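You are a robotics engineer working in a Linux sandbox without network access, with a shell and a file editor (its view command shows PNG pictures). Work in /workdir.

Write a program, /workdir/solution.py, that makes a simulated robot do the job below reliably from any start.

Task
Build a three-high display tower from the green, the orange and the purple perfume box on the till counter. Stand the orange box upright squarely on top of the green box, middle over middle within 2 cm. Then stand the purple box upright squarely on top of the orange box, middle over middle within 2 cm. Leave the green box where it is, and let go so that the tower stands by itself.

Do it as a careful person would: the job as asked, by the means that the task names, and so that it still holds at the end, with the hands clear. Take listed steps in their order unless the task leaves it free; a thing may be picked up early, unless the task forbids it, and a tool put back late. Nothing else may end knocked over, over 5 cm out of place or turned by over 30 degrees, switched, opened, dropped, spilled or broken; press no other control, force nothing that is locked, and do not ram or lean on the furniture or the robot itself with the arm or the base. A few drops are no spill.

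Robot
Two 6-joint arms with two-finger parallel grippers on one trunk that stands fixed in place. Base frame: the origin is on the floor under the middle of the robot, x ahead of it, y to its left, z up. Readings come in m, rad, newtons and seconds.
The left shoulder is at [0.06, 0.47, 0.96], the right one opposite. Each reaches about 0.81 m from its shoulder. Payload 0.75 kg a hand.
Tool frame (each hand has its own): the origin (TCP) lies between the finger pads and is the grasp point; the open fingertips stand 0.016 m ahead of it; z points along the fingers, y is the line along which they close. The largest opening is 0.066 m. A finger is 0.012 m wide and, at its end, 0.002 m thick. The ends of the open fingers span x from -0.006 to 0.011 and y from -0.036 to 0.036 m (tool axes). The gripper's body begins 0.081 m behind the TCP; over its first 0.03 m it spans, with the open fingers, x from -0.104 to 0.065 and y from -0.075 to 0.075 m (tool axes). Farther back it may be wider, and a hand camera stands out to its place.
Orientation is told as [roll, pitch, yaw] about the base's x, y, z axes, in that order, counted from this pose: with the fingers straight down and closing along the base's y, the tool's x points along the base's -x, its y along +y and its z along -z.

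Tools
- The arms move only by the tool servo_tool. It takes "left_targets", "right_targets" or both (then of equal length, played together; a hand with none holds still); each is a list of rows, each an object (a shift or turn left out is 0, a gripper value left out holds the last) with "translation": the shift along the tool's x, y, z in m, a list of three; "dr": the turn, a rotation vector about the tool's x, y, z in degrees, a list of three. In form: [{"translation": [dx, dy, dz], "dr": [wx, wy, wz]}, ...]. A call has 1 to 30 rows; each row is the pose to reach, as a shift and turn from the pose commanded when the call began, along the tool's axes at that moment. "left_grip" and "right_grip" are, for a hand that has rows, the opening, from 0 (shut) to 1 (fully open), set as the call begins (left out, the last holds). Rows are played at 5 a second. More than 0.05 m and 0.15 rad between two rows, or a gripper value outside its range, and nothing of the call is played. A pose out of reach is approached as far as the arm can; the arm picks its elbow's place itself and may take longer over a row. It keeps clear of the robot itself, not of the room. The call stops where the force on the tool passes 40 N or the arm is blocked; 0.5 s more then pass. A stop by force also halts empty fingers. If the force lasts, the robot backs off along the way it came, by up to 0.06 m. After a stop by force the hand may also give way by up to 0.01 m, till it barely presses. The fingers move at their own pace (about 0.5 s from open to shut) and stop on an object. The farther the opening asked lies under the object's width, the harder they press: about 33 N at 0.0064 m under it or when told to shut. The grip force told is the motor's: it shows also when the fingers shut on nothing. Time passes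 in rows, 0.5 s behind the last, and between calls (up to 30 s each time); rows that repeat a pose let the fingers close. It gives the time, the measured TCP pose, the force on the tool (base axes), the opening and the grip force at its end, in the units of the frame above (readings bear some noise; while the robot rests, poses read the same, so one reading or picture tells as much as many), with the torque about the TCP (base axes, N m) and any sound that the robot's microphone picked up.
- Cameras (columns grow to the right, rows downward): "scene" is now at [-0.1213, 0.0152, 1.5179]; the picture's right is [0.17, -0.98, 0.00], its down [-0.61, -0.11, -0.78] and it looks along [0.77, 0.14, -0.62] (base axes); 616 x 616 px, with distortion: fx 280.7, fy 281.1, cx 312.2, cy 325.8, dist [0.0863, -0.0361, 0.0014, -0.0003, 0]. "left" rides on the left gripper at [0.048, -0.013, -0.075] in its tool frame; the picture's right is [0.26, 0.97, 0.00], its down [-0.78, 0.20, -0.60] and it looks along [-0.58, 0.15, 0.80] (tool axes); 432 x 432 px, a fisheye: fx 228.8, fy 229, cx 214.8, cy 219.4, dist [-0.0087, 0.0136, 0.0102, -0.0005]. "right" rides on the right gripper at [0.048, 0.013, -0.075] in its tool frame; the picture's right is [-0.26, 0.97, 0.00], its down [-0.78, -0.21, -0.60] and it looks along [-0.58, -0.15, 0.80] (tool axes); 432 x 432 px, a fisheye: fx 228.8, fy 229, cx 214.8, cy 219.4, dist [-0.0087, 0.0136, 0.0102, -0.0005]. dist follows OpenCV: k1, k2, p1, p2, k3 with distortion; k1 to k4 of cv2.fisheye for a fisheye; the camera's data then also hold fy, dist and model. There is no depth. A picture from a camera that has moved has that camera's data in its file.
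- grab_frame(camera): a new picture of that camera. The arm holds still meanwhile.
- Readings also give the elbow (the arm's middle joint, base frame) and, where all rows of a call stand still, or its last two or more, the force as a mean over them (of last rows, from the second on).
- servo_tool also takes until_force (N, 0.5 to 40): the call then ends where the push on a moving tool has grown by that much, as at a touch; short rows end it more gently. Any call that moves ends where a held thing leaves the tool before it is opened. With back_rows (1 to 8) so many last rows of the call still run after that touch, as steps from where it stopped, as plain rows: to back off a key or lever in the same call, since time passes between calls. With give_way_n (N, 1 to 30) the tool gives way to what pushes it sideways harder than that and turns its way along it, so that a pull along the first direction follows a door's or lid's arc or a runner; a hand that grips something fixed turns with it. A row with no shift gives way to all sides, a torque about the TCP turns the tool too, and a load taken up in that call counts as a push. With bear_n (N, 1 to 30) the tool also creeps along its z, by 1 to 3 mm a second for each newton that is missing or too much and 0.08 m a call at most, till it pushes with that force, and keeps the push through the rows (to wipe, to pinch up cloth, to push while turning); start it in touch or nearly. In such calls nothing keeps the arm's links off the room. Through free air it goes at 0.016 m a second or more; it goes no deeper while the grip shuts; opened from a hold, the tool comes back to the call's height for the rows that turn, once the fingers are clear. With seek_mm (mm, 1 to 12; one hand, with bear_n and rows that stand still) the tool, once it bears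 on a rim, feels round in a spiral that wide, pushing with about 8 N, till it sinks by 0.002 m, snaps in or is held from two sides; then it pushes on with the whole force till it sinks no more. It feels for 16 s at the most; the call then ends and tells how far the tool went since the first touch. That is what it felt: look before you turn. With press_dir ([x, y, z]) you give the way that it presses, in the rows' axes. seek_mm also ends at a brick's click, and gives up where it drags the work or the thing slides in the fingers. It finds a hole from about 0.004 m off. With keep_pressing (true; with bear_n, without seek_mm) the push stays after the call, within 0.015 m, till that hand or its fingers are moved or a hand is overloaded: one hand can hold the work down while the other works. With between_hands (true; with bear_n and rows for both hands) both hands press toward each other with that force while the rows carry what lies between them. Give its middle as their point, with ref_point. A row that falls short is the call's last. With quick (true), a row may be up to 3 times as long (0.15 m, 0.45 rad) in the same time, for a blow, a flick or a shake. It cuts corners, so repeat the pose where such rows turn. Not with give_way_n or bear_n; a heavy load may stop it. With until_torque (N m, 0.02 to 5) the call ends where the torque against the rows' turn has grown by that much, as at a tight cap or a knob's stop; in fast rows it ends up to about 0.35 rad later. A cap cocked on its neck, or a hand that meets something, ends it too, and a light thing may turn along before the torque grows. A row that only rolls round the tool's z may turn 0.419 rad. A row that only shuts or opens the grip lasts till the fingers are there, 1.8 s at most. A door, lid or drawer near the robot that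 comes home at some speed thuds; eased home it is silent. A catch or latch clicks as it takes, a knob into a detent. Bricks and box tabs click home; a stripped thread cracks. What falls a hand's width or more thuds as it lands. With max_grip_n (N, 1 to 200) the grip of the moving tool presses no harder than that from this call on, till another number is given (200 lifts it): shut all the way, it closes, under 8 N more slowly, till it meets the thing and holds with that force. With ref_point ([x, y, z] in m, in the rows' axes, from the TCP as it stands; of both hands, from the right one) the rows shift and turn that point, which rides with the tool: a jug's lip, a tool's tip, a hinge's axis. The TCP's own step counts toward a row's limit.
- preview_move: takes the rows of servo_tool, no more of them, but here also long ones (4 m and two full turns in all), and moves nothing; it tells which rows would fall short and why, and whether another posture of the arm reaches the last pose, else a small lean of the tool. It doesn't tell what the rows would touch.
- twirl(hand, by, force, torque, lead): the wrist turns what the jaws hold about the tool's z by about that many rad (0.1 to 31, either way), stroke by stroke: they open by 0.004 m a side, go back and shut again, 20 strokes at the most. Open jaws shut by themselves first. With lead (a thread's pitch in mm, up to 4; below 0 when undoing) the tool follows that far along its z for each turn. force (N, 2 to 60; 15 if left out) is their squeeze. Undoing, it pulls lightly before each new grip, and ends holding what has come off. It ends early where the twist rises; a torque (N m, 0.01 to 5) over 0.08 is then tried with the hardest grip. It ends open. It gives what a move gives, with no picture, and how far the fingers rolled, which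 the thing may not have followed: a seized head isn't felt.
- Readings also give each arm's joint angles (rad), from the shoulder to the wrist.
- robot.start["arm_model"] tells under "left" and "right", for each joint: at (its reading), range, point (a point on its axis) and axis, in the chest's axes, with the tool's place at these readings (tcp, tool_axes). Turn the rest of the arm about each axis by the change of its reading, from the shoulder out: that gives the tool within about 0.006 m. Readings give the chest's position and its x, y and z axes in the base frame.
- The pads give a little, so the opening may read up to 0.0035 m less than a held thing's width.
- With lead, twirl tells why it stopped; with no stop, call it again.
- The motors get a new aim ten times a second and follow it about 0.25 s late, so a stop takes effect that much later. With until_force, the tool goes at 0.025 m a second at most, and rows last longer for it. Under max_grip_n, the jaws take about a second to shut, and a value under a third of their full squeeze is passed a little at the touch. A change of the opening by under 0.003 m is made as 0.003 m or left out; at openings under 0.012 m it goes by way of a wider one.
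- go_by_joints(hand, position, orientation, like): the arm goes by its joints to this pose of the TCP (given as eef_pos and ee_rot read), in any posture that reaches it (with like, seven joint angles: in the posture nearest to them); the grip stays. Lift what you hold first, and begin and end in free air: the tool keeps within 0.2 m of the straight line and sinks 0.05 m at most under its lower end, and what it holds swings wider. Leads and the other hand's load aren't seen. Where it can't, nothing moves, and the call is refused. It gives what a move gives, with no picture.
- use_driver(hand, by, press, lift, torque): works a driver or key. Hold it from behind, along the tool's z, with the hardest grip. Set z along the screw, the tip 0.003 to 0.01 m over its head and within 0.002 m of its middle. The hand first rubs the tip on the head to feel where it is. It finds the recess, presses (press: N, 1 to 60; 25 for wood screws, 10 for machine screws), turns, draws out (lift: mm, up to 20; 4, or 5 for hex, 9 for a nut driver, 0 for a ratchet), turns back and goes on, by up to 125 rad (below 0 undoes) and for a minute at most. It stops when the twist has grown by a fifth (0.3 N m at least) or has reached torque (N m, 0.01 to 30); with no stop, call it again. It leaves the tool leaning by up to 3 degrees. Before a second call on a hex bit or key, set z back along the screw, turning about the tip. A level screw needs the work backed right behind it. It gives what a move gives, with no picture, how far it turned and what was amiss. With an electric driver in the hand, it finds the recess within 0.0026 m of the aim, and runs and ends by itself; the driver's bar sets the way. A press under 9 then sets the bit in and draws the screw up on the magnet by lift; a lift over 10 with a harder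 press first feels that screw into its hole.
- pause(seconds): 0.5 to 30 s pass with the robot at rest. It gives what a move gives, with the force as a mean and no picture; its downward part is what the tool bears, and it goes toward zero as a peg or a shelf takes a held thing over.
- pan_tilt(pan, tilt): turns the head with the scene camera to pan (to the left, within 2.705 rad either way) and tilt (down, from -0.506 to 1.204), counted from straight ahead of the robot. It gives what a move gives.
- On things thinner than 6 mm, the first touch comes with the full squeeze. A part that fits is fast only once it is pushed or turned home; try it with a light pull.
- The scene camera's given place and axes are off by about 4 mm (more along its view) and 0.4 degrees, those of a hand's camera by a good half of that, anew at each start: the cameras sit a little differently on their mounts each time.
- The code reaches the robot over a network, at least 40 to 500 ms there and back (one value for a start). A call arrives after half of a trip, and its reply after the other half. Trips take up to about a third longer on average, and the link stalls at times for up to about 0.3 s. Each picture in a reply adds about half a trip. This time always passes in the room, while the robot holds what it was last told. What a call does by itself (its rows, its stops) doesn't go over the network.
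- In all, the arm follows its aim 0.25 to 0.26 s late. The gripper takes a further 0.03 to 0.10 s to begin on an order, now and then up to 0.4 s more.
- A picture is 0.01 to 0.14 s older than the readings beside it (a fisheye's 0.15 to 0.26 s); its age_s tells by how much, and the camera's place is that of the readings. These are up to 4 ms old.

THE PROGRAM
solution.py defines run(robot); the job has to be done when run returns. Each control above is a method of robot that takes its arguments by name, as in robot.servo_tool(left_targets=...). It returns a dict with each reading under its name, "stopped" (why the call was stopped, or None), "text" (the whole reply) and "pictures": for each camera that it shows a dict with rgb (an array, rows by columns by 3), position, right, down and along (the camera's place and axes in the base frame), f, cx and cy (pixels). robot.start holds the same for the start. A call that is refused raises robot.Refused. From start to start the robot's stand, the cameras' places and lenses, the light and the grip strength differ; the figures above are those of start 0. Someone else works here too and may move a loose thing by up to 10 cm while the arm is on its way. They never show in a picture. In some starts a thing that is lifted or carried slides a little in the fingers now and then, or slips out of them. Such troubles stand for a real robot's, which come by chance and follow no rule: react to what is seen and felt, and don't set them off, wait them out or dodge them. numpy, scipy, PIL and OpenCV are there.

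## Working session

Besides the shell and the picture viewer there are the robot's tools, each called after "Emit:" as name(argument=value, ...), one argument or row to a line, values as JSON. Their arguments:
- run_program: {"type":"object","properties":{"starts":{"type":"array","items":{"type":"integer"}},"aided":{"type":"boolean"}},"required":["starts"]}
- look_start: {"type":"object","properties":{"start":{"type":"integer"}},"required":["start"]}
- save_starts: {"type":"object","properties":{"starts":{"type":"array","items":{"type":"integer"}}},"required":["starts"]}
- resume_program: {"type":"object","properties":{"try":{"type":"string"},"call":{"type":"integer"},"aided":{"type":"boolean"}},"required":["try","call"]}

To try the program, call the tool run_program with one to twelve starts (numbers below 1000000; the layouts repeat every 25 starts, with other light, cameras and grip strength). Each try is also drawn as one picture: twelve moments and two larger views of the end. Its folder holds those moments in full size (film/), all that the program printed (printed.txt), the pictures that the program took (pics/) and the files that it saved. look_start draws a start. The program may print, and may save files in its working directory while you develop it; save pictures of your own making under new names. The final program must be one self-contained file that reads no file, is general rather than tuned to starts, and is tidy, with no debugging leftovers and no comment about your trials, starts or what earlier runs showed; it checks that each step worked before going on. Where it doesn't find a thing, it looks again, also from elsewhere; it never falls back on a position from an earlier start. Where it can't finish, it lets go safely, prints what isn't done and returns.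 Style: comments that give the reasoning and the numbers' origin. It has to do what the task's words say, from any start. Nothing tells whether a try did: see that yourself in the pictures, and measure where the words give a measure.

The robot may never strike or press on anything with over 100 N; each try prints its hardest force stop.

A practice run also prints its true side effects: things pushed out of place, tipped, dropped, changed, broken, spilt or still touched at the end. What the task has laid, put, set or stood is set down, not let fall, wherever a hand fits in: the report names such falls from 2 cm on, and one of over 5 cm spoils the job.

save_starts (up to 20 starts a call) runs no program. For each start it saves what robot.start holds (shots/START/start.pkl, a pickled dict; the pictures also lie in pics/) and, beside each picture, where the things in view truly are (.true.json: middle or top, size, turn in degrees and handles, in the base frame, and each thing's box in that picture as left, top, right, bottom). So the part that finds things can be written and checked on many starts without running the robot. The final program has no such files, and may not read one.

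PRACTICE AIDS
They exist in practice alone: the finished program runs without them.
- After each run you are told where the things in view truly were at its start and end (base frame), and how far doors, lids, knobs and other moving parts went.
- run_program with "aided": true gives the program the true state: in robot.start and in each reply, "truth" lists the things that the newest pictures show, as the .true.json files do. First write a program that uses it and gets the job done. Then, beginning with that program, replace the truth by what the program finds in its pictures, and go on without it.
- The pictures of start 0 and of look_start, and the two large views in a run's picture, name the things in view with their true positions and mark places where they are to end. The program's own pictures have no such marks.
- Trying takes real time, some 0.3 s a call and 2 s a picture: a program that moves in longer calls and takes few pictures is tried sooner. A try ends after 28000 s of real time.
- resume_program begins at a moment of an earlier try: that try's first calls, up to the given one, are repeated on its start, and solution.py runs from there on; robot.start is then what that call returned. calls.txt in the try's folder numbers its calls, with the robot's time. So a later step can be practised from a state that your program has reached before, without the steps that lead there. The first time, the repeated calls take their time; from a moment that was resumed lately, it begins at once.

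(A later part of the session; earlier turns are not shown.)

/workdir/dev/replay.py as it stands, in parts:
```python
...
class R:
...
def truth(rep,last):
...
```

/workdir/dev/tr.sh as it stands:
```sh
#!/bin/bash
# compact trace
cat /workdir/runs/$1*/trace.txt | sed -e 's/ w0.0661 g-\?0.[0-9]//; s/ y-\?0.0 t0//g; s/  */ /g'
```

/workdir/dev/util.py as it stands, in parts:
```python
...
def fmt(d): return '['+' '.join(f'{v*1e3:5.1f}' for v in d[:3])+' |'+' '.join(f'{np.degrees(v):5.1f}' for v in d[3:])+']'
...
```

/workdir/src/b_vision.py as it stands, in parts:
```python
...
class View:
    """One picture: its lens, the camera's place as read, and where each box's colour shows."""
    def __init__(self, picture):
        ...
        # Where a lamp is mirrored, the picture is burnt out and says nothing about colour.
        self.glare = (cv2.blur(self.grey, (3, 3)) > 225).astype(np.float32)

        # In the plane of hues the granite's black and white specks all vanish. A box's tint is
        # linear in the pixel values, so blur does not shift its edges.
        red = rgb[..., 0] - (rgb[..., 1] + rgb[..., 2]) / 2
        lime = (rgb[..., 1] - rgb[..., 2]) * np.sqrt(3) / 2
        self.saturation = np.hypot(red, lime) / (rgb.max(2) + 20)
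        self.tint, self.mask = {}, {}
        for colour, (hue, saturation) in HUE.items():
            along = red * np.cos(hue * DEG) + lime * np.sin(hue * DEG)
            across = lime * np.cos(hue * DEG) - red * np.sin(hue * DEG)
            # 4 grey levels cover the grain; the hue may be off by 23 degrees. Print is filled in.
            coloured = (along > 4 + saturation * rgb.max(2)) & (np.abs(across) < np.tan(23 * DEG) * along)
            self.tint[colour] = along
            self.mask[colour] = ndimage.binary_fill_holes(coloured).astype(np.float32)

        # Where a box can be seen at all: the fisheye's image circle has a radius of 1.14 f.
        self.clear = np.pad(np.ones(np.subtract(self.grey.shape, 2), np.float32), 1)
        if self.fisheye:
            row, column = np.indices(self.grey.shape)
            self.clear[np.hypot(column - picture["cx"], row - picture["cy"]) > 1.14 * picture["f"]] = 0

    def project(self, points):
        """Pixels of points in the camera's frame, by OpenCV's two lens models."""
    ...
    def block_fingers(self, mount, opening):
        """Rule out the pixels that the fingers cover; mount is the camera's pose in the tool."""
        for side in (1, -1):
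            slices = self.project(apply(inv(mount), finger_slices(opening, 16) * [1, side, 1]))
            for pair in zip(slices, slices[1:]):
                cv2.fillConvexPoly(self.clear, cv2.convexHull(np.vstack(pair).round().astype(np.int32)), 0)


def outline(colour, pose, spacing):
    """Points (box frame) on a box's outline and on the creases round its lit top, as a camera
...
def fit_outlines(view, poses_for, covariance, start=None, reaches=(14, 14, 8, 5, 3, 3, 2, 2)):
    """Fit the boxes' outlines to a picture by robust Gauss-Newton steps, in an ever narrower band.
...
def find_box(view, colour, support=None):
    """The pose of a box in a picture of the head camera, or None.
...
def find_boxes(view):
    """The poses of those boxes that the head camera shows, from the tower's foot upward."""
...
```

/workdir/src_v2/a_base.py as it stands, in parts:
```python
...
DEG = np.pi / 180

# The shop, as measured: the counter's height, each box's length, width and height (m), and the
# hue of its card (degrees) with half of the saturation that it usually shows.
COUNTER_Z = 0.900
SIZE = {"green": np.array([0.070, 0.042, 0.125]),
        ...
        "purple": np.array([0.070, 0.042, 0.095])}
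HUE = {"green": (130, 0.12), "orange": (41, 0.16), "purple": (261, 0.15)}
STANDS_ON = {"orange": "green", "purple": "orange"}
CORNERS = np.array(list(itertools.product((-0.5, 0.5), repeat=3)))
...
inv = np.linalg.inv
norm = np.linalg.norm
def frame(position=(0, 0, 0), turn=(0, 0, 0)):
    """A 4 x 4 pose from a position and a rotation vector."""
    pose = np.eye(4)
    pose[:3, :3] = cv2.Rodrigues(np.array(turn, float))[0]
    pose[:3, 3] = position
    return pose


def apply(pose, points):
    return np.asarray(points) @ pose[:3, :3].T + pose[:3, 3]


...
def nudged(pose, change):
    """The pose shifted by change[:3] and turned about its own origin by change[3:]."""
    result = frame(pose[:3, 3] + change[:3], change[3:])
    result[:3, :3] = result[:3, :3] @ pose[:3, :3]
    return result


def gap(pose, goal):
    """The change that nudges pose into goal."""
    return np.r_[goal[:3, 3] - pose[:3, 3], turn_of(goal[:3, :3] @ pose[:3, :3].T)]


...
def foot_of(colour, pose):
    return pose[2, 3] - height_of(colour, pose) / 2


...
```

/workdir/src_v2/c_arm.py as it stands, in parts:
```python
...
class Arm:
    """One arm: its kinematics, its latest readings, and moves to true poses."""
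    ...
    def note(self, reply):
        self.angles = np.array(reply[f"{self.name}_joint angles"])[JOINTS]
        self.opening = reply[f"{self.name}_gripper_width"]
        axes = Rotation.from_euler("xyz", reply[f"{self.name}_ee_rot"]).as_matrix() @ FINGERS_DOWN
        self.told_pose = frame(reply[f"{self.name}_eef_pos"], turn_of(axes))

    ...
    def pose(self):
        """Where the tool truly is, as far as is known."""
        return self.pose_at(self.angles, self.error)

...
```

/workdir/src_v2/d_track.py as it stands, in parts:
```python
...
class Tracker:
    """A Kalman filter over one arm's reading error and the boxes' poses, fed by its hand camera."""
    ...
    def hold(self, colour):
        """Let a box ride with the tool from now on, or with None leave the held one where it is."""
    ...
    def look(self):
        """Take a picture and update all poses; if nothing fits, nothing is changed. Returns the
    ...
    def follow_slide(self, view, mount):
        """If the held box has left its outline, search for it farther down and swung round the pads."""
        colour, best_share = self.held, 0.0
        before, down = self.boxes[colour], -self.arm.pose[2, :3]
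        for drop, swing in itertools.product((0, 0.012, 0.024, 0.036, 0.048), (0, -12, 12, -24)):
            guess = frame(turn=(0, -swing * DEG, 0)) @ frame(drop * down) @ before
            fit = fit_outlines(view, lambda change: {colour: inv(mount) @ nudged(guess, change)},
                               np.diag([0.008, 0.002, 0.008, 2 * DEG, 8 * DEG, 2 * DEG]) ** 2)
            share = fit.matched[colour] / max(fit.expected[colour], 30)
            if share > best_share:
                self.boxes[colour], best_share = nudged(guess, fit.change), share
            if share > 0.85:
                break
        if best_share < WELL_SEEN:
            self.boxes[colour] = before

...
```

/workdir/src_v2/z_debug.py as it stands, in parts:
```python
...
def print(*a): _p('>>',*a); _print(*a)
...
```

```bash
cd /workdir && dev/tr.sh 012_start20 | cut -c1-160; echo; dev/tr.sh 012_start10 | head -48 | cut -c1-140
```

```text
>> FAULT offset orange [-68. 12.]
survey 1 g[437.2 -47.3 962.5 | 0.0 0.0 -2.6] o[396.2 -188.4 947.5 | 0.0 0.0 -0.8] p[396.3 95.3 947.5 | 0.0 0.0 1.0]
plan ('right', 'orange', 25, 0.028, 0, None, 0, -1, False)
 move r [ 0.266 -0.187 1.068] r0.365 miss [-0.7 -3.9 -0.4 | 0.2 0.3 -0.2] t8.4 F5 w0.066 g0.1 
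look 2 err [-1.5 -7.0 1.9 | -1.7 0.2 -0.9] s2 g121/132 o151/151 p36/36 
plan ('right', 'orange', 25, 0.028, 0, None, 0, -1, False)
 move r [ 0.324 -0.184 0.962] r0.312 miss [0.1 2.0 0.7 | 0.2 0.1 0.1] t10.9 F7 w0.066 g0.1 
look 3 err [-0.5 -4.8 2.1 | -1.9 -0.9 -0.8] s1 g84/87 o136/136 p0/0 
 move r [ 0.391 -0.185 0.95 ] r0.334 miss [0.9 -1.0 -0.2 | -0.1 -0.3 -0.0] t13.9 F13 w0.066 g0.1 
look 4 err [0.7 -4.8 -0.0 | -1.8 -1.2 -0.9] s2 g60/60 o116/121 p0/0 
 call right 0 t17.1 F9 w0.0418 g17.6 
 move r [ 0.394 -0.184 0.976] r0.342 miss [-0.7 -1.7 -3.5 | -0.1 0.5 -0.0] t18.9 F11 w0.0418 g18.1 
look 5 err [0.6 -5.0 -0.3 | -1.9 -1.2 -0.9] s0 g71/71 o79/82 p0/0 pads[-5 2 25] dip24.4
>> Starting over, as the orange box has slid in the fingers.
look 6 err [0.7 -5.0 -0.3 | -2.0 -1.2 -0.9] s0 g70/71 o81/83 p0/0 pads[-5 2 25] dip24.4
 call right 1 t21.9 F9 w0.0656 g0.0 
 move r [ 0.328 -0.185 0.986] r0.323 miss [-0.3 -0.2 1.0 | 0.3 -0.3 0.3] t24.7 F12 w0.0656 g0.1 
 move r [ 0.207 -0.184 1.1 ] r0.369 miss [-0.6 -0.3 1.5 | 0.2 -0.1 0.0] t27.6 F9 w0.0656 g0.0 
 move r [ 0.3 -0.47 1.22] r0.520 miss [0.4 0.4 -1.1 | -0.1 0.1 -0.1] t30.9 F17 w0.0656 g0.1 
survey 7 g[437.3 -47.4 962.5 | 0.0 0.0 -2.7] o[396.2 -192.4 947.5 | 0.0 0.0 -1.3] p[396.4 95.2 947.5 | 0.0 0.0 0.8]
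plan ('right', 'orange', 25, 0.028, 0, None, 0, -1, False)
 move r [ 0.266 -0.189 1.068] r0.366 miss [-1.2 -3.2 -6.5 | -1.4 0.8 -0.0] t37.0 F4 w0.0656 g0.0 
look 8 err [-2.7 -7.4 2.2 | -2.2 0.0 -0.9] s1 g113/120 o126/126 p40/40 
plan ('right', 'orange', 25, 0.028, 0, None, 0, -1, False)
 move r [ 0.324 -0.188 0.962] r0.312 miss [-0.6 2.1 1.2 | 0.1 -0.1 0.5] t39.5 F7 w0.0656 g0.1 
look 9 err [-1.8 -5.1 1.7 | -1.8 -1.0 -1.1] s1 g85/87 o136/136 p0/0 
 move r [ 0.39 -0.189 0.95 ] r0.334 miss [0.1 1.0 -0.6 | -0.2 -0.3 0.0] t42.5 F13 w0.0656 g0.1 
look 10 err [0.1 -5.0 -0.4 | -1.9 -1.3 -1.0] s2 g56/56 o113/119 p0/0 
 call right 0 t45.7 F12 w0.0418 g17.7 
 move r [ 0.393 -0.187 0.975] r0.344 miss [-1.2 -1.7 -5.7 | -0.0 0.8 0.1] t47.5 F12 w0.0418 g17.7 
look 11 err [0.1 -5.3 -0.4 | -1.9 -1.2 -1.1] s0 g68/68 o80/84 p0/0 pads[-4 2 0] dip24.7
 move r [ 0.34 -0.1 0.975] r0.401 miss [-0.2 -0.3 -0.0 | 0.1 -0.1 -0.5] t49.7 F14 w0.0418 g18.2 
look 12 err [0.4 -5.6 -0.3 | -2.0 -1.3 -0.9] s1 g60/60 o82/82 p57/57 pads[-5 2 0] dip24.6
 move r [ 0.34 -0.1 1.072] r0.436 miss [-1.0 -0.5 -2.0 | -0.6 0.0 0.1] t52.1 F11 w0.0418 g17.7 
look 13 err [-0.9 -4.6 -1.7 | -2.1 -0.6 -0.9] s1 g98/99 o82/85 p54/54 rel[-96.7 -57.5 -7.5 | -0.9 -2.3 0.4] pads[-4 2 5] dip27.3
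 move r [ 0.338 -0.099 1.114] r0.457 miss [-0.2 0.7 0.6 | -0.1 0.2 0.2] t53.7 F10 w0.0418 g18.4 
look 14 err [-0.6 -4.2 -2.6 | -2.1 -0.4 -0.9] s0 g74/74 o85/86 p20/20 rel[-96.7 -56.7 37.3 | -0.9 -2.1 0.8] pads[-4 3 5] dip27.3
 move r [ 0.412 -0.042 1.111] r0.519 miss [0.8 -1.1 0.5 | 0.1 -0.3 -0.3] t55.9 F19 w0.0418 g17.9 
look 15 err [-0.3 -5.6 -4.2 | -2.2 -0.1 -0.8] s0 g17/23 o74/83 p0/0 rel[-23.3 -3.1 33.6 | 3.2 -1.9 -0.4] pads[-4 2 5] dip27.5
 move r [ 0.414 -0.037 1.087] r0.520 miss [0.0 0.4 0.6 | 0.3 0.2 0.1] t57.8 F20 w0.0418 g17.9 
look 16 err [1.5 -5.1 -3.1 | -2.0 -0.4 -0.5] s3 g25/25 o80/84 p0/0 rel[-19.9 5.4 10.9 | 1.7 -0.4 0.6] pads[-4 2 5] dip27.5
 lower 20 mrad sunk 9.4 lead -6 t59.4 F14 w0.0418 g18.2 
 lower 9 mrad sunk 1.6 lead -2 t60.4 F16 w0.0418 g18.3 
look 17 err [1.7 -4.9 -2.3 | -1.6 -0.3 -0.2] s1 g23/26 o84/86 p8/8 rel[-18.3 8.7 0.8 | 1.0 0.1 1.2] pads[-4 2 5] dip27.3
 call right 1 t63.0 F18 w0.0656 g0.1 
 move r [ 0.352 -0.032 1.089] r0.506 miss [2.0 0.5 -3.4 | -0.6 -0.1 -0.3] t65.8 F20 w0.0656 g0.1 
 move r [ 0.284 -0.032 1.1 ] r0.502 miss [-1.8 -1.6 -0.4 | 0.3 0.1 -0.1] t67.5 F19 w0.0656 g0.0 
 move r [ 0.3 -0.47 1.22] r0.519 miss [-1.6 -0.7 3.5 | -0.2 -1.2 0.2] t71.5 F17 w0.0656 g0.0 
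survey 18 g[437.3 -47.8 962.5 | 0.0 0.0 -3.2] o[420.6 -37.4 1072.5 | 0.0 0.0 -0.3] p[396.3 95.4 947.5 | 0.0 0.0 1.2]
plan ('right', 'orange', 25, 0.028, 0, None, 0, 1, False)
 move r [ 0.291 -0.037 1.192] r0.563 miss [3.6 3.2 -12.4 | -1.6 0.9 -0.3] t78.3 F24 w0.0656 g0.0 
look 19 err [-2.6 -6.5 -2.1 | -2.0 0.4 -0.5] s1 g56/70 o119/130 p54/54 rel[-21.2 11.1 0.1 | -0.0 0.0 2.2]
plan ('right', 'orange', 25, 0.028, 0, None, 0, 1, False)
 move r [ 0.348 -0.036 1.087] r0.500 miss [-1.9 1.2 -1.7 | -0.1 0.2 0.4] t80.8 F6 w0.0656 g0.1 
look 20 err [-1.6 -5.5 -0.6 | -1.8 -0.6 -0.9] s1 g84/84 o133/136 p77/77 rel[-21.1 10.9 0.1 | -0.0 0.0 2.2]
 move r [ 0.414 -0.036 1.075] r0.513 miss [0.5 -0.2 1.2 | 0.1 -0.4 -0.1] t84.0 F8 w0.0656 g0.2 
look 21 err [0.2 -5.3 -2.9 | -1.9 -0.5 -0.9] s4 g26/26 o112/120 p0/0 rel[-20.0 11.3 0.1 | -0.0 -0.0 2.9]
 call right 0 t87.2 F11 w0.0418 g18.4 
 move r [ 0.417 -0.035 1.101] r0.525 miss [-0.4 0.5 -8.1 | -0.6 0.9 -0.4] t89.0 F9 w0.0418 g17.7 
look 22 err [0.9 -4.4 -3.3 | -1.9 -0.4 -0.9] s1 g19/27 o84/87 p0/0 rel[-20.7 9.8 20.1 | 0.4 0.8 2.8] pads[-4 2 1] dip24.5
 move r [0.347 0.022 1.101] r0.565 miss [-0.4 -2.0 3.6 | 0.9 0.2 0.3] t91.2 F26 w0.0418 g17.7 
look 23 err [-0.2 -5.0 -3.0 | -1.7 -0.4 -0.5] s1 g31/31 o88/89 p76/76 rel[-91.8 61.9 32.2 | 1.1 0.4 0.7] pads[-4 2 1] dip24.2
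 call right None t93.9 F3 w0.0 g17.7 stopped in row 3 (right hand): the held thing left the tool; the commanded pose is now the measured one heard:thud
 move r [0.347 0.022 1.073] r0.556 miss [-0.1 1.8 -0.4 | -0.3 -0.4 0.2] t93.9 F3 w0.0 g17.7 stopped in row 3 (right hand): the held thing left the tool; the com
>> Starting over, as the right arm was stopped in row 3 (right hand): the held thing left the tool; the commanded pose is now the measured one.
 call right 1 t96.5 F11 w0.066 g0.1 
 move r [0.281 0.028 1.085] r0.556 miss [0.3 1.2 -6.4 | -0.9 -0.1 0.2] t99.2 F9 w0.066 g0.1 
 move r [0.211 0.033 1.1 ] r0.566 miss [-0.8 -1.5 4.3 | 0.9 0.2 0.0] t101.2 F24 w0.066 g0.2 
 move r [ 0.3 -0.47 1.22] r0.518 miss [1.5 -5.1 -2.5 | 1.6 0.3 0.5] t105.6 F17 w0.066 g0.0 
survey 24 o[362.9 -57.7 921.0 | 90.0 1.2 1.2] p[396.4 95.4 947.5 | 0.0 0.0 1.1]
survey 25 o[368.5 -61.5 921.0 | 90.0 1.1 1.1] p[401.9 93.2 947.5 | 0.0 0.0 1.6]
survey 26 o[363.5 -54.1 921.0 | 90.0 0.9 0.9] p[397.2 98.3 947.5 | 0.0 0.0 0.2]
survey 27 o[365.3 -65.0 921.0 | 90.0 0.8 0.8] p[399.2 88.5 947.5 | 0.0 0.0 0.1]
survey 28 o[360.4 -49.9 921.0 | 90.0 0.6 0.6] p[394.7 102.0 947.5 | 0.0 0.0 0.0]
>> Giving up, as the green box is nowhere to be seen.
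>> Not done: the orange box does not stand on the middle of the green one.
>> Not done: the purple box does not stand on the middle of the orange one.

>> FAULT abort orange [-51. 4.]
survey 1 g[540.8 68.7 962.5 | 0.0 0.0 4.0] o[500.0 -74.8 947.5 | 0.0 0.0 -1.8] p[501.4 208.1 947.5 | 0.0 0.0 0.9]
plan ('left', 'orange', 25, 0.028, -6, None, 0, -1, False)
 move l [ 0.371 -0.057 1.068] r0.572 miss [1.1 2.6 -2.7 | -0.1 0.6 0.5] t10.6 F28 w0.066 g0.1 
look 2 err [6.9 8.6 5.1 | 1.0 -0.8 1.6] s3 g112/112 o167/167 p76/76 
plan ('left', 'orange', 20, 0.028, -6, None, 0, -1, False)
 move l [ 0.426 -0.068 0.962] r0.549 miss [-1.4 -0.6 -1.5 | 0.8 -0.1 -0.6] t13.5 F6 w0.066 g0.0 
look 3 err [5.1 4.7 6.9 | 0.3 -1.5 1.3] s2 g85/89 o132/136 p11/13 
 move l [ 0.491 -0.076 0.95 ] r0.581 miss [-1.3 -1.7 0.2 | -0.4 0.0 -0.3] t17.0 F29 w0.066 g0.0 
look 4 err [6.0 6.3 4.5 | 0.7 -1.4 1.5] s2 g53/53 o115/121 p0/0 
 call left 0 t20.8 F22 w0.0423 g17.6 
 move l [ 0.494 -0.077 0.976] r0.585 miss [0.1 1.4 -14.6 | 1.6 0.7 0.3] t22.8 F10 w0.0423 g17.4 
look 5 err [6.1 5.6 3.5 | 0.6 -1.3 1.5] s2 g62/62 o80/80 p0/0 pads[-6 1 1] dip20.2
 move l [0.439 0.005 0.977] r0.498 miss [-0.7 -1.8 3.8 | -0.4 -0.3 -0.5] t25.5 F24 w0.0432 g16.8 
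look 6 err [5.2 5.5 5.5 | 0.6 -2.0 1.3] s1 g41/41 o0/81 p53/70 pads[-6 1 1] dip20.2
>> Starting over, as the hand camera does not show the orange box where it should be.
look 7 err [5.3 5.6 5.4 | 0.6 -2.0 1.3] s0 g41/41 o0/81 p53/70 pads[-6 1 1] dip20.2
 move l [0.439 0.005 0.977] r0.499 miss [-1.8 0.3 3.4 | -0.2 -0.0 -0.1] t28.6 F16 w0.0432 g17.2 
look 8 err [5.3 5.7 5.7 | 0.7 -2.1 1.3] s1 g41/41 o0/81 p47/64 pads[-6 1 1] dip20.2
 move l [ 0.493 -0.075 0.977] r0.588 miss [-0.9 0.9 1.3 | -0.3 0.2 0.4] t31.8 F32 w0.0422 g17.5 
look 9 err [5.4 6.9 3.0 | 0.9 -1.4 1.8] s0 g67/72 o85/86 p0/0 pads[-14 0 24] dip19.5
>> Once more, as INJECTED.
look 10 err [5.4 6.8 3.0 | 1.0 -1.4 1.8] s0 g67/71 o86/86 p0/0 pads[-14 0 24] dip19.6
 call left 1 t36.3 F2 w0.066 g0.1 
 move l [ 0.426 -0.07 0.989] r0.561 miss [1.9 -1.1 -3.8 | 0.4 -0.2 -0.3] t39.2 F31 w0.066 g0.0 
 move l [ 0.358 -0.065 1.1 ] r0.569 miss [-0.3 -0.1 0.3 | -0.1 -0.0 -0.1] t41.9 F7 w0.066 g0.1 
 move l [0.3 0.47 1.22] r0.520 miss [-6.5 -0.0 5.9 | 0.0 -1.1 -0.1] t46.7 F18 w0.066 g0.0 
survey 11 g[540.2 68.6 962.5 | 0.0 0.0 3.7] o[504.4 -79.6 947.5 | 0.0 0.0 -5.3] p[501.4 208.2 947.5 | 0.0 0.0 1.1]
plan ('left', 'orange', 20, 0.028, -3, None, 0, -1, False)
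 move l [ 0.376 -0.061 1.068] r0.574 miss [-1.3 -1.3 -21.0 | 2.0 0.8 0.2] t55.0 F28 w0.066 g0.0 
look 12 err [8.1 9.4 4.3 | 0.9 -0.7 1.6] s2 g92/94 o167/167 p62/62 
plan ('left', 'orange', 20, 0.028, -3, None, 0, -1, False)
 move l [ 0.432 -0.071 0.962] r0.552 miss [-0.3 -0.3 0.3 | -0.0 0.3 0.2] t57.8 F5 w0.066 g0.1 
look 13 err [6.0 5.1 6.1 | 0.4 -1.4 1.3] s1 g86/89 o132/136 p5/9 
 move l [ 0.431 -0.072 0.962] r0.551 miss [-0.8 -0.4 -4.7 | 0.5 -0.3 -0.2] t59.4 F25 w0.066 g0.1 
 move l [ 0.497 -0.081 0.95 ] r0.583 miss [0.5 0.2 4.6 | -0.4 -0.2 0.2] t62.4 F30 w0.066 g0.1 
look 14 err [6.7 6.1 4.0 | 0.7 -1.2 1.5] s1 g50/50 o119/121 p0/0 
 call left 0 t66.2 F14 w0.0418 g17.9 
 move l [ 0.499 -0.082 0.98 ] r0.587 miss [-0.1 0.1 -12.6 | 1.5 0.9 0.0] t68.2 F9 w0.0418 g17.8 
look 15 err [6.9 6.3 3.7 | 0.9 -1.2 1.5] s0 g59/59 o77/79 p0/0 pads[-4 0 5] dip19.7
 move l [0.441 0.004 0.981] r0.507 miss [-0.0 1.3 1.9 | -0.5 0.1 -0.1] t70.8 F25 w0.0432 g17.6 
look 16 err [6.3 6.0 5.7 | 0.6 -2.0 1.3] s1 g36/36 o0/80 p62/81 pads[-4 0 5] dip19.7
>> Starting over, as the hand camera does not show the orange box where it should be.
look 17 err [6.2 6.2 5.4 | 0.6 -2.1 1.4] s0 g36/36 o0/80 p58/79 pads[-4 0 5] dip19.7
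 move l [0.441 0.004 0.981] r0.507 miss [-1.4 1.4 3.0 | -0.4 -0.4 0.1] t74.0 F17 w0.0432 g17.3 
look 18 err [5.8 6.5 5.3 | 0.6 -2.0 1.5] s1 g37/37 o0/81 p63/79 pads[-4 0 5] dip19.7
 move l [ 0.499 -0.08 0.981] r0.589 miss [-1.5 -3.0 3.2 | -0.2 0.0 -0.3] t77.2 F15 w0.0432 g17.3 
look 19 err [7.0 7.3 2.6 | 0.9 -1.1 1.9] s2 g61/61 o61/73 p0/0 pads[-14 -2 53] dip19.2
```

View /workdir/runs/012_start20/film.png

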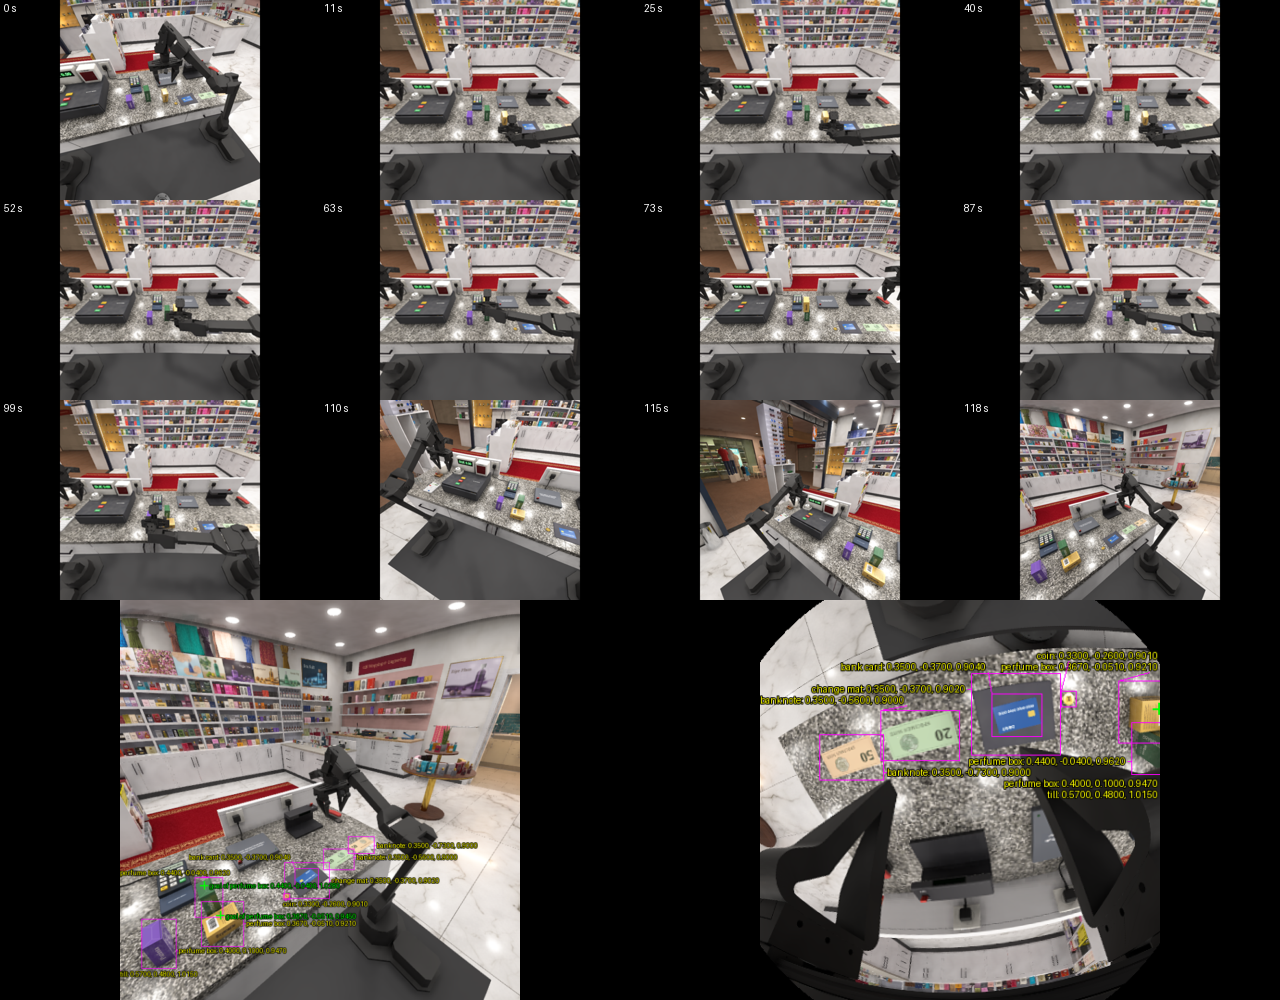

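```bash
cd /workdir && cat dev/util.py; cat dev/sh.py; cat > dev/g1.py <<'E'
import pickle
exec(open('/workdir/dev/util.py').read())
start,log=pickle.load(open('runs/012_start20/log.pkl','rb'))
P=[r['pictures']['scene'] for n,k,r in log if n=='grab_frame' and k['camera']=='scene']
T=[]
_lk=likeness
def likeness(v,c,p,b):
    r=_lk(v,c,p,b); R.append((round(r[0],2),round(r[1],2))); return r
for p in (P[0],P[3],P[4],P[6]):
    v=View(p); R=[]; find_box(v,'green'); print(sorted(R)[-2:])
    u=v.project(apply(inv(v.pose),[[.42,-.04,.95]]))[0].astype(int)
    sl=np.s_[u[1]-50:u[1]+50,u[0]-40:u[0]+40]
    a=p['rgb'][sl][:,:,::-1]; m=np.dstack([v.glare[sl],v.mask['green'][sl],v.mask['orange'][sl]])*255
    T.append(cv2.resize(np.vstack([a,m.astype(np.uint8)]),None,fx=3,fy=3,interpolation=cv2.INTER_NEAREST))
cv2.imwrite('dev/m2.png',np.hstack(T))
E
python3 dev/g1.py; python3 dev/sh.py 012_start10 0.4 5 6 16 19
```

```text
import sys,glob,pickle,json,time
exec(''.join(open(f).read() for f in sorted(glob.glob('/workdir/src/[a-y]_*.py'))))
def fmt(d): return '['+' '.join(f'{v*1e3:5.1f}' for v in d[:3])+' |'+' '.join(f'{np.degrees(v):5.1f}' for v in d[3:])+']'
def draw(view, poses, k=2, flip=True):
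    im = np.ascontiguousarray(view.lens['rgb'][:, :, ::-1]).copy()
    im = cv2.resize(im, None, fx=k, fy=k, interpolation=cv2.INTER_CUBIC)
    for c, T in poses.items():
        P, D = outline(c, T, 0.002 if view.fisheye else .006)
        for u, v in view.project(apply(T, P)):
            cv2.circle(im, (int(round((u + .5) * k - .5)), int(round((v + .5) * k - .5))), 1 if k>1 else 0, (0, 0, 255), -1)
    return np.ascontiguousarray(im[::-1, ::-1]) if flip and view.fisheye else im
def sheet(ims,n,f='/workdir/dev/m1.png'):
    ims=list(ims)+[ims[0]*0]*(-len(ims)%n)
    cv2.imwrite(f,np.vstack([np.hstack(ims[i:i+n]) for i in range(0,len(ims),n)]))
import sys,cv2,numpy as np,glob
d=glob.glob(f'/workdir/runs/{sys.argv[1]}*')[0]; k=float(sys.argv[2])
ims=[cv2.resize(cv2.imread(f'{d}/v{int(i):03d}.jpg'),None,fx=k,fy=k,interpolation=cv2.INTER_AREA) for i in sys.argv[3:]]
n=min(len(ims),int(1800/ims[0].shape[1])); ims+=[ims[0]*0]*(-len(ims)%n)
cv2.imwrite('/workdir/dev/m1.png',np.vstack([np.hstack(ims[i:i+n]) for i in range(0,len(ims),n)]))
[(np.float64(0.93), np.float64(0.88)), (np.float64(0.93), np.float64(0.88))]
[(np.float64(0.47), np.float64(0.6)), (np.float64(0.47), np.float64(0.6))]
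[(np.float64(0.47), np.float64(0.62)), (np.float64(0.47), np.float64(0.62))]
[(np.float64(0.39), np.float64(0.21)), (np.float64(0.47), np.float64(0.47))]
```

View /workdir/dev/m2.png

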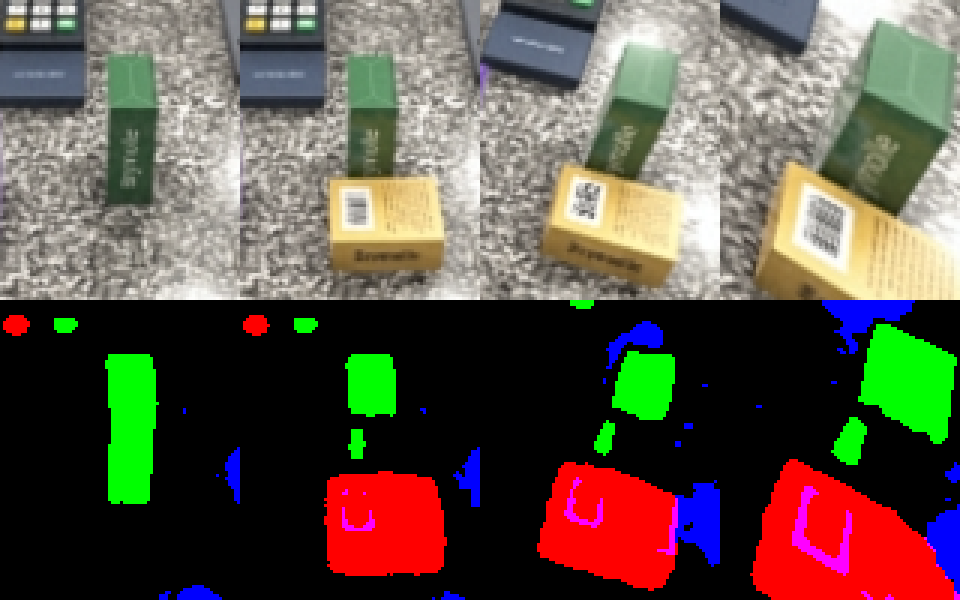

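View /workdir/dev/m1.png

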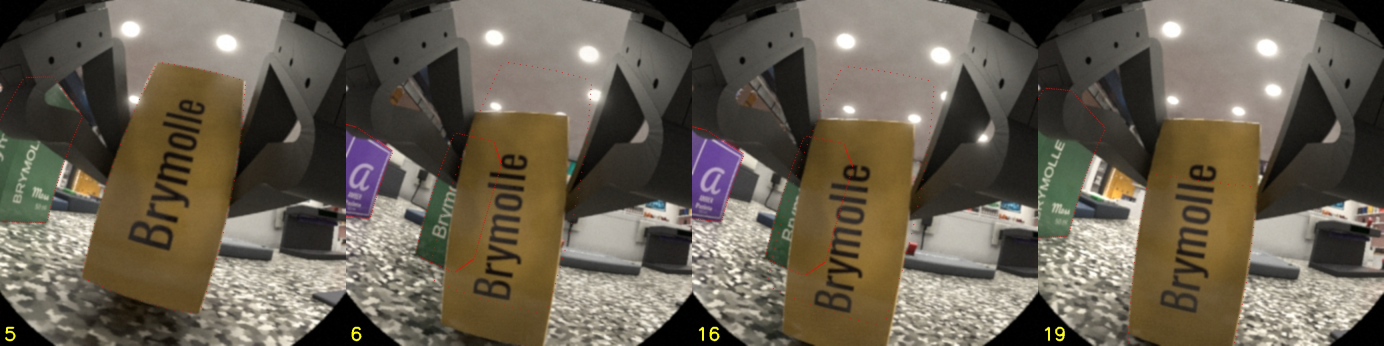

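```bash
cd /workdir && cat > dev/slides.py <<'E'
# collects every held look (view, mount, pose before, tool pose, truth) from the logs
import pickle
exec(open('/workdir/dev/replay.py').read().split("def one(d):")[0])
def one(d):
    out=[]; start,log=pickle.load(open(d+'/log.pkl','rb'))
    r=R(); r.start=start; arms={n:Arm(r,n) for n in('left','right')}; tr=None; T=truth(start,{}); n_=0
    for n,k,rep in log:
        if n in('servo_tool','go_by_joints'):
            for a in arms.values():
                b=a.told_pose; a.note(rep); a.travel+=norm(gap(b,a.told_pose)*np.r_[1,1,1,.2,.2,.2])
            if tr and n=='servo_tool':
                g=k.get(tr.arm.name+'_grip')
                if g==0 and tr.arm.opening>.03: tr.hold(min(tr.boxes,key=lambda c:norm(tr.boxes[c][:3,3]-tr.arm.pose[:3,3]))); g0=tr.boxes[tr.held]
                if g==1 and tr.held: tr.hold(None)
        if n!='grab_frame': continue
        n_+=1; T=truth(rep,T)
        if k['camera']=='scene': B=find_boxes(View(rep['pictures']['scene'])); tr=None
        else:
            tr=tr or Tracker(arms[k['camera']],B); r.rep=rep
            before=tr.boxes.get(tr.held); pose=tr.arm.pose; seen,_=tr.look()
            if tr.held:
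                out.append(dict(name=f"{d.split('/')[-1]}:{n_}",pic=rep['pictures'][k['camera']],told=tr.arm.told_pose,opening=tr.arm.opening,pose=pose,colour=tr.held,before=before,first=g0,after=tr.boxes[tr.held],seen=tr.held in seen,truth=T.get(tr.held)))
    return [o for o in out if not o['seen'] or norm(gap(o['first'],o['after'])[:3])>.011]
if __name__=='__main__':
    ds=[d for n in ('007*','008*','009*','010*','011*','012*') for d in sorted(glob.glob(f'/workdir/runs/{n}'))]
    with Pool(4) as p: A=sum(p.map(one,ds),[])
    pickle.dump(A,open('dev/slides.pkl','wb')); print(len(A))
E
time python3 dev/slides.py
cat > dev/g2.py <<'E'
import pickle
exec(open('/workdir/dev/util.py').read())
start,log=pickle.load(open('runs/012_start20/log.pkl','rb'))
P=[r['pictures']['scene'] for n,k,r in log if n=='grab_frame' and k['camera']=='scene']
for p in (P[0],P[3],P[4]):
    v=View(p); pts=[[.4025,-.047+y,z] for z in (1.01,.99,.97,.95) for y in (-.012,.012)]
    u=v.project(apply(inv(v.pose),pts)).round().astype(int)
    hsv=cv2.cvtColor(cv2.GaussianBlur(p['rgb'].astype(np.float32)/255,(0,0),.8),cv2.COLOR_RGB2HSV)
    print(' '.join('%d/%.2f/%d'%(h,s,x*255) for h,s,x in hsv[u[:,1],u[:,0]]))
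E
python3 dev/g2.py
```

```text
82
125/0.34/70 124/0.33/71 121/0.31/73 121/0.29/75 124/0.33/73 123/0.31/74 121/0.30/71 123/0.32/72
84/0.41/87 86/0.39/88 79/0.43/88 114/0.27/87 77/0.45/84 116/0.27/83 73/0.44/69 83/0.37/74
90/0.40/89 85/0.40/92 81/0.43/89 115/0.30/86 78/0.43/79 113/0.29/84 64/0.43/73 74/0.48/65
real	4m22.155s
user	8m34.260s
sys	0m2.276s
```

```bash
cd /workdir && cat > dev/s2.py <<'E'
import pickle
exec(open('/workdir/dev/util.py').read())
A=pickle.load(open('dev/slides.pkl','rb'))
for o in A:
    jump=norm(gap(o['before'],o['after'])[:3])
    if o['seen'] and jump<.009: continue
    W=o['pose']@o['after']
    print(o['name'],o['seen'],'w%.1f'%(o['opening']*1e3),fmt(gap(o['pose']@o['first'],W)),'foot %.0f'%((foot_of(o['colour'],W)-.9)*1e3),'' if o['truth'] is None else 'dz %.0f'%((W[2,3]-o['truth'][2])*1e3))
E
python3 dev/s2.py | sed 's/  */ /g'
```

```text
007_start1:15 True w41.6 [ 0.9 -1.1 -22.7 | 1.7 1.9 -1.6] foot 2 dz -0
007_start2:6 True w42.1 [ 6.4 0.6 -22.6 | -2.3 1.1 -2.5] foot -2 dz -2
008_start10:15 True w41.8 [ 0.0 -1.1 -19.3 | 1.8 1.5 -1.4] foot 0 dz -0
008_start3:15 True w41.8 [ 0.8 0.1 -20.0 | 1.5 2.0 -2.0] foot -1 dz -1
008_start3:21 True w41.8 [ 0.8 1.7 -16.6 | 0.8 2.1 0.4] foot 3 dz 1
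008_start9:5 True w41.6 [ 1.2 -0.8 -19.1 | -0.9 1.4 -0.2] foot -0 dz -1
008_start9:15 True w41.6 [ 4.0 -0.5 -20.9 | 1.2 2.2 -4.2] foot -1 dz -1
009_start28:5 True w41.6 [ 1.3 1.2 -24.5 | -0.0 0.2 -0.6] foot 1 dz 0
009_start31:5 True w41.7 [ -0.1 -3.7 -18.9 | 0.0 0.2 0.4] foot 2 dz -1
010_start10887:16 True w41.4 [ 5.6 1.2 -26.8 | -0.2 1.4 -2.0] foot -0 
010_start2016:5 True w41.6 [ -0.4 0.3 -17.1 | -0.2 0.5 0.5] foot 9 
010_start3107:5 True w41.7 [ 0.3 -1.3 -17.4 | 0.0 -0.6 -4.2] foot 1 
010_start3107:22 True w41.7 [ -2.6 0.1 -26.5 | 0.1 0.1 -2.4] foot 1 
011_start2:5 True w42.4 [ -0.8 -0.0 -25.3 | 0.2 -0.1 -1.3] foot -1 dz -2
011_start2:23 True w42.9 [ 13.4 3.2 -46.1 | 5.1 0.6 4.1] foot -17 dz -25
011_start2:24 True w42.9 [ 13.3 3.7 -56.0 | 5.2 0.8 3.6] foot -27 dz -34
011_start2:35 True w41.6 [ 0.7 3.2 -22.4 | 0.2 0.4 1.1] foot -1 dz -2
011_start3:9 True w41.8 [ 0.4 -0.1 -27.4 | -0.3 -0.1 -0.0] foot -1 dz -2
011_start3:26 True w41.8 [ 3.6 1.4 -25.3 | 1.0 0.8 -2.7] foot -0 dz -1
011_start5:18 True w41.9 [ 1.6 2.5 -28.5 | -2.0 0.6 1.0] foot -1 dz -0
011_start5:24 True w41.6 [ -0.5 0.5 -15.7 | -0.3 0.2 1.2] foot 9 dz 0
011_start5:33 True w41.6 [ 1.3 2.1 -25.0 | -0.7 0.4 -1.5] foot 1 dz 1
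011_start5:39 True w41.6 [ -1.4 -2.2 -18.5 | 0.5 -0.2 -4.3] foot -1 dz -1
012_start0:25 True w41.6 [ 1.1 2.0 -20.0 | 0.1 0.2 -0.8] foot 2 
012_start10:6 False w43.2 [ 1.2 -1.8 -0.8 | 0.6 -0.3 -1.9] foot 31 
012_start10:7 False w43.2 [ 1.2 -1.8 -0.8 | 0.6 -0.3 -1.9] foot 32 
012_start10:8 False w43.2 [ 1.2 -1.8 -0.9 | 0.6 -0.3 -1.9] foot 31 
012_start10:9 True w42.2 [ 8.8 -4.5 -23.7 | -3.6 0.3 -7.3] foot 4 
012_start10:16 False w43.2 [ 0.2 -1.2 -0.5 | 0.1 -0.1 -1.0] foot 29 
012_start10:17 False w43.2 [ 0.2 -1.2 -0.5 | 0.1 -0.1 -1.0] foot 29 
012_start10:18 False w43.2 [ 0.2 -1.2 -0.5 | 0.1 -0.1 -1.0] foot 31 
012_start10:19 True w43.2 [ 8.6 -5.9 -48.0 | -6.8 1.2 0.2] foot -19 
012_start10:20 True w43.2 [ 7.9 -7.7 -68.6 | -6.7 1.3 1.2] foot -40 
012_start20:5 True w41.8 [ 0.3 -2.5 -24.7 | 0.2 0.0 -0.7] foot -1 
012_start5:5 True w41.6 [ 0.3 2.2 -20.0 | -0.1 0.1 -0.1] foot 5 
```

```bash
cd /workdir && cat > dev/s3.py <<'E'
import pickle
exec(open('/workdir/dev/util.py').read())
A={o['name']:o for o in pickle.load(open('dev/slides.pkl','rb'))}
ims=[]
for n in ('011_start2:23','012_start10:6','012_start10:16','012_start10:19'):
    o=A[n]; c=o['colour']; view=View(o['pic']); mount=inv(o['told'])@view.pose; view.block_fingers(mount,o['opening'])
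    before,down=o['first'],-o['pose'][2,:3]; print(n)
    best=None
    for drop in (0,.012,.024,.036,.048):
        guess=frame(drop*down)@before
        fit=fit_outlines(view,lambda ch:{c:inv(mount)@nudged(guess,ch)},np.diag([0.008,0.004,0.008,6*DEG,8*DEG,6*DEG])**2,reaches=(30,20,14,8,5,3,3,2,2))
        P=nudged(guess,fit.change); W=o['pose']@P
        print('  ',drop,fit.matched[c],fit.expected[c],'s%.0f'%fit.surprise,fmt(gap(o['pose']@o['first'],W)),'foot %.0f'%((foot_of(c,W)-.9)*1e3))
        if drop==.024: best=P
    im=np.ascontiguousarray(o['pic']['rgb'][:,:,::-1]).copy(); im[view.clear==0]//=3; im[view.mask[c]>0,0]=160
    T=inv(mount)@best
    for u,v in view.project(apply(T,outline(c,T,.002)[0])): cv2.circle(im,(int(u+.5),int(v+.5)),1,(0,0,255),-1)
    ims.append(im[::-1,::-1][:,60:360])
cv2.imwrite('dev/m1.png',np.hstack(ims))
E
python3 dev/s3.py | sed 's/  */ /g'
```

```text
011_start2:23
 0 50 94 s4 [ 13.9 -0.8 -0.9 | 5.0 0.2 4.5] foot 28
 0.012 94 97 s9 [ 11.5 4.8 -22.6 | 5.1 0.0 11.0] foot 7
 0.024 92 96 s7 [ 11.5 4.8 -22.6 | 5.1 0.0 11.0] foot 7
 0.036 92 96 s10 [ 11.5 4.8 -22.6 | 5.1 0.0 11.0] foot 7
 0.048 60 85 s4 [ 13.9 1.0 -48.0 | 5.1 1.0 -0.4] foot -20
012_start10:6
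 0 36 87 s2 [ 8.5 0.6 -0.4 | -6.0 -1.5 -2.0] foot 29
 0.012 91 94 s7 [ 8.6 -4.4 -22.2 | -7.1 -0.1 -7.3] foot 8
 0.024 91 94 s5 [ 8.6 -4.4 -22.2 | -7.1 -0.1 -7.3] foot 8
 0.036 91 94 s8 [ 8.6 -4.4 -22.2 | -7.1 -0.1 -7.3] foot 8
 0.048 58 77 s3 [ 9.6 -3.0 -48.3 | -7.0 1.0 2.8] foot -19
012_start10:16
 0 41 91 s2 [ 8.6 0.5 -0.3 | -6.6 -0.1 -1.6] foot 27
 0.012 81 82 s6 [ 7.5 -4.6 -22.9 | -6.7 -0.2 -5.8] foot 5
 0.024 81 82 s4 [ 7.5 -4.6 -22.9 | -6.7 -0.2 -5.8] foot 5
 0.036 81 82 s7 [ 7.4 -4.7 -22.9 | -6.7 -0.2 -5.9] foot 5
 0.048 57 74 s3 [ 8.8 -3.0 -46.8 | -6.9 0.8 3.2] foot -20
012_start10:19
 0 49 93 s3 [ 9.1 -1.0 -1.4 | -6.8 0.7 -1.7] foot 28
 0.012 78 84 s5 [ 8.3 -4.3 -21.7 | -6.8 0.9 -3.3] foot 8
 0.024 79 84 s4 [ 8.3 -4.4 -21.7 | -6.8 0.9 -3.4] foot 8
 0.036 81 84 s7 [ 8.2 -4.5 -21.8 | -6.8 0.8 -3.6] foot 7
 0.048 61 74 s4 [ 9.0 -4.3 -48.2 | -6.7 1.5 3.4] foot -20
```

View /workdir/dev/m1.png

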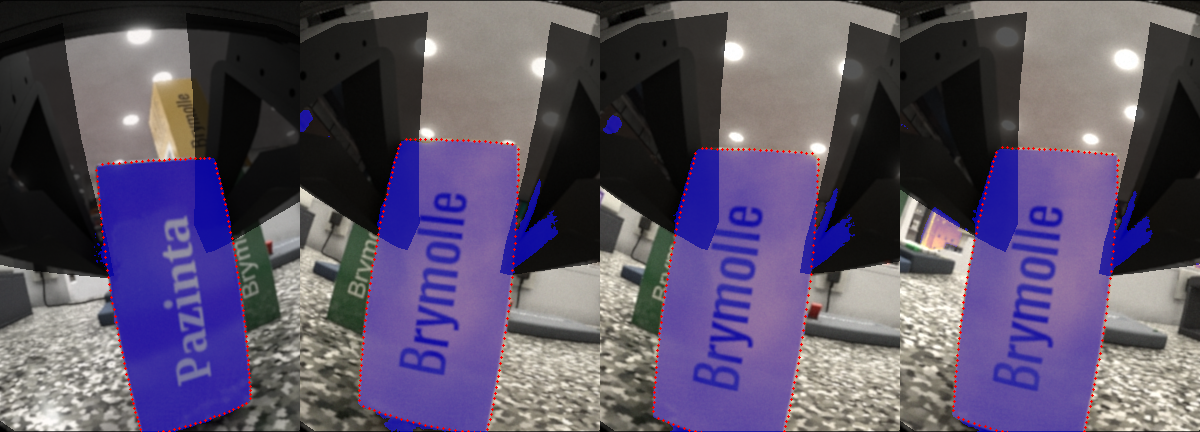

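```bash
cd /workdir && nproc && cat > dev/stats.py <<'E'
import sys,re,numpy as np
S=[];H=[];low=[];name='';prev=None;miss=0
for l in open(sys.argv[1]):
    if l[0].isdigit(): name=l.strip(); n=0; continue
    n+=1
    e=[np.array(x.split(),float) for x in re.findall(r'relerr\[([^\]]*)\]',l)]
    if l.startswith('survey'):
        S+=e; miss+=l.count('[')-len(re.findall('-rel',l))!=3
        if prev is not None and e: H.append(prev)
        prev=None
    else:
        prev=e[0] if e and ' H' in l else None
        for c,a,b in re.findall(r' ([gop])(\d+)/(\d+)',l):
            if int(b)>=20 and int(a)<.7*int(b): low.append(f'{name[1:].replace("_start","/")}:{n}:{c}{a}/{b}')
for t,X in(('survey',S),('hand',H)):
    X=np.array(X)[:,:2]; d=np.linalg.norm(X,axis=1); print(t,len(X),'mean',X.mean(0).round(1),'sd',X.std(0).round(1),'top',np.sort(d)[-5:].round(1))
print('surveys short',miss,'low',len(low),*low)
E
python3 dev/replay.py '007*' '008*' '009*' '011*' > dev/r_old.txt; python3 dev/stats.py dev/r_old.txt
python3 - <<'E'
p='/workdir/src/a_base.py'; s=open(p).read()
s=s.replace('''# The shop, as measured: the counter's height, each box's length, width and height (m), and the
# hue of its card (degrees) with half of the saturation that it usually shows.
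''','''# The shop, as measured: the counter's height and each box's length, width and height (m).
''')
s=s.replace('''HUE = {"green": (130, 0.12), "orange": (41, 0.16), "purple": (261, 0.15)}
''','''# The hue of each box's card, the lowest and highest that pass for it (degrees), and half of its
# usual saturation. The dark green card turns olive where its film mirrors the orange box.
HUE = {"green": (130, 72, 153, 0.12), "orange": (41, 18, 64, 0.16), "purple": (261, 238, 284, 0.15)}
''')
open(p,'w').write(s)
p='/workdir/src/b_vision.py'; s=open(p).read()
a=s.index('        self.tint, self.mask = {}, {}'); b=s.index('        # Where a box can be seen at all')
s=s[:a]+'''        hues = np.arctan2(lime, red) / DEG % 360
        self.tint, self.mask = {}, {}
        for colour, (hue, lowest, highest, saturation) in HUE.items():
            self.tint[colour] = red * np.cos(hue * DEG) + lime * np.sin(hue * DEG)
            # 4 grey levels cover the grain. Print is filled in.
            coloured = (self.tint[colour] > 4 + saturation * rgb.max(2)) & (lowest < hues) & (hues < highest)
            self.mask[colour] = ndimage.binary_fill_holes(coloured).astype(np.float32)

'''+s[b:]
open(p,'w').write(s)
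p='/workdir/src/d_track.py'; s=open(p).read()
old='''            fit = fit_outlines(view, lambda change: {colour: inv(mount) @ nudged(guess, change)},
                               np.diag([0.008, 0.002, 0.008, 2 * DEG, 8 * DEG, 2 * DEG]) ** 2)
'''
new='''            # The soft pads also let a box lean sideways by some degrees, if its foot has dragged.
            fit = fit_outlines(view, lambda change: {colour: inv(mount) @ nudged(guess, change)},
                               np.diag([0.008, 0.004, 0.008, 6 * DEG, 8 * DEG, 6 * DEG]) ** 2,
                               reaches=(30, 20, 14, 8, 5, 3, 3, 2, 2))
'''
assert old in s; s=s.replace(old,new); open(p,'w').write(s)
E
python3 dev/replay.py '007*' '008*' '009*' '011*' > dev/r_new.txt; python3 dev/stats.py dev/r_new.txt; python3 dev/g1.py
```

```text
2
survey 92 mean [-1.9 -0.2] sd [2.7 1.9] top [6.4 7.2 7.3 7.3 8.1]
hand 63 mean [-0.1 -0.2] sd [1.2 1.3] top [3.6 4.1 4.1 4.5 5.4]
surveys short 0 low 31 07/1:8:g0/20 07/1:24:o30/43 07/2:14:o0/22 08/10:12:g68/110 08/3:22:p50/80 08/5:8:g0/29 08/5:14:o0/24 08/8:8:g0/34 08/8:14:o0/26 08/8:15:o0/25 09/11:9:g0/29 09/11:15:o0/25 09/11:16:o0/24 09/14:9:g0/32 09/14:15:o0/25 09/14:16:o0/25 11/2:21:o0/25 11/2:22:o0/24 11/3:4:g0/151 11/3:21:g17/28 11/4:8:g0/44 11/4:9:g0/44 11/4:10:g29/47 11/4:11:g0/55 11/4:15:g68/104 11/4:17:g39/56 11/5:49:p39/57 11/5:56:o0/26 11/5:57:o0/25 11/6:4:g0/151 11/7:4:g0/151
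survey 92 mean [-1.9 -0.3] sd [2.7 2. ] top [6.4 7.2 7.3 7.3 8.1]
hand 63 mean [-0.1 -0.2] sd [1.1 1.3] top [3.6 3.6 4.1 4.1 5.4]
surveys short 0 low 30 07/1:8:g0/20 07/1:24:o30/43 07/2:14:o0/22 08/10:12:g73/113 08/5:8:g0/29 08/5:14:o0/24 08/8:8:g0/34 08/8:14:o0/26 08/8:15:o0/25 09/11:9:g0/29 09/11:15:o0/25 09/11:16:o0/24 09/14:9:g0/32 09/14:15:o0/25 09/14:16:o0/25 11/2:21:o0/25 11/2:22:o0/24 11/2:43:g26/40 11/3:4:g0/151 11/3:21:g17/28 11/4:8:g0/44 11/4:9:g0/44 11/4:10:g29/47 11/4:11:g0/56 11/4:15:g68/104 11/5:49:p39/57 11/5:56:o0/26 11/5:57:o0/25 11/6:4:g0/151 11/7:4:g0/151
[(np.float64(0.93), np.float64(0.88)), (np.float64(0.93), np.float64(0.88))]
[(np.float64(0.88), np.float64(0.77)), (np.float64(0.88), np.float64(0.77))]
[(np.float64(0.81), np.float64(0.46)), (np.float64(0.81), np.float64(0.47))]
[(np.float64(0.76), np.float64(0.74)), (np.float64(0.78), np.float64(0.45))]
```

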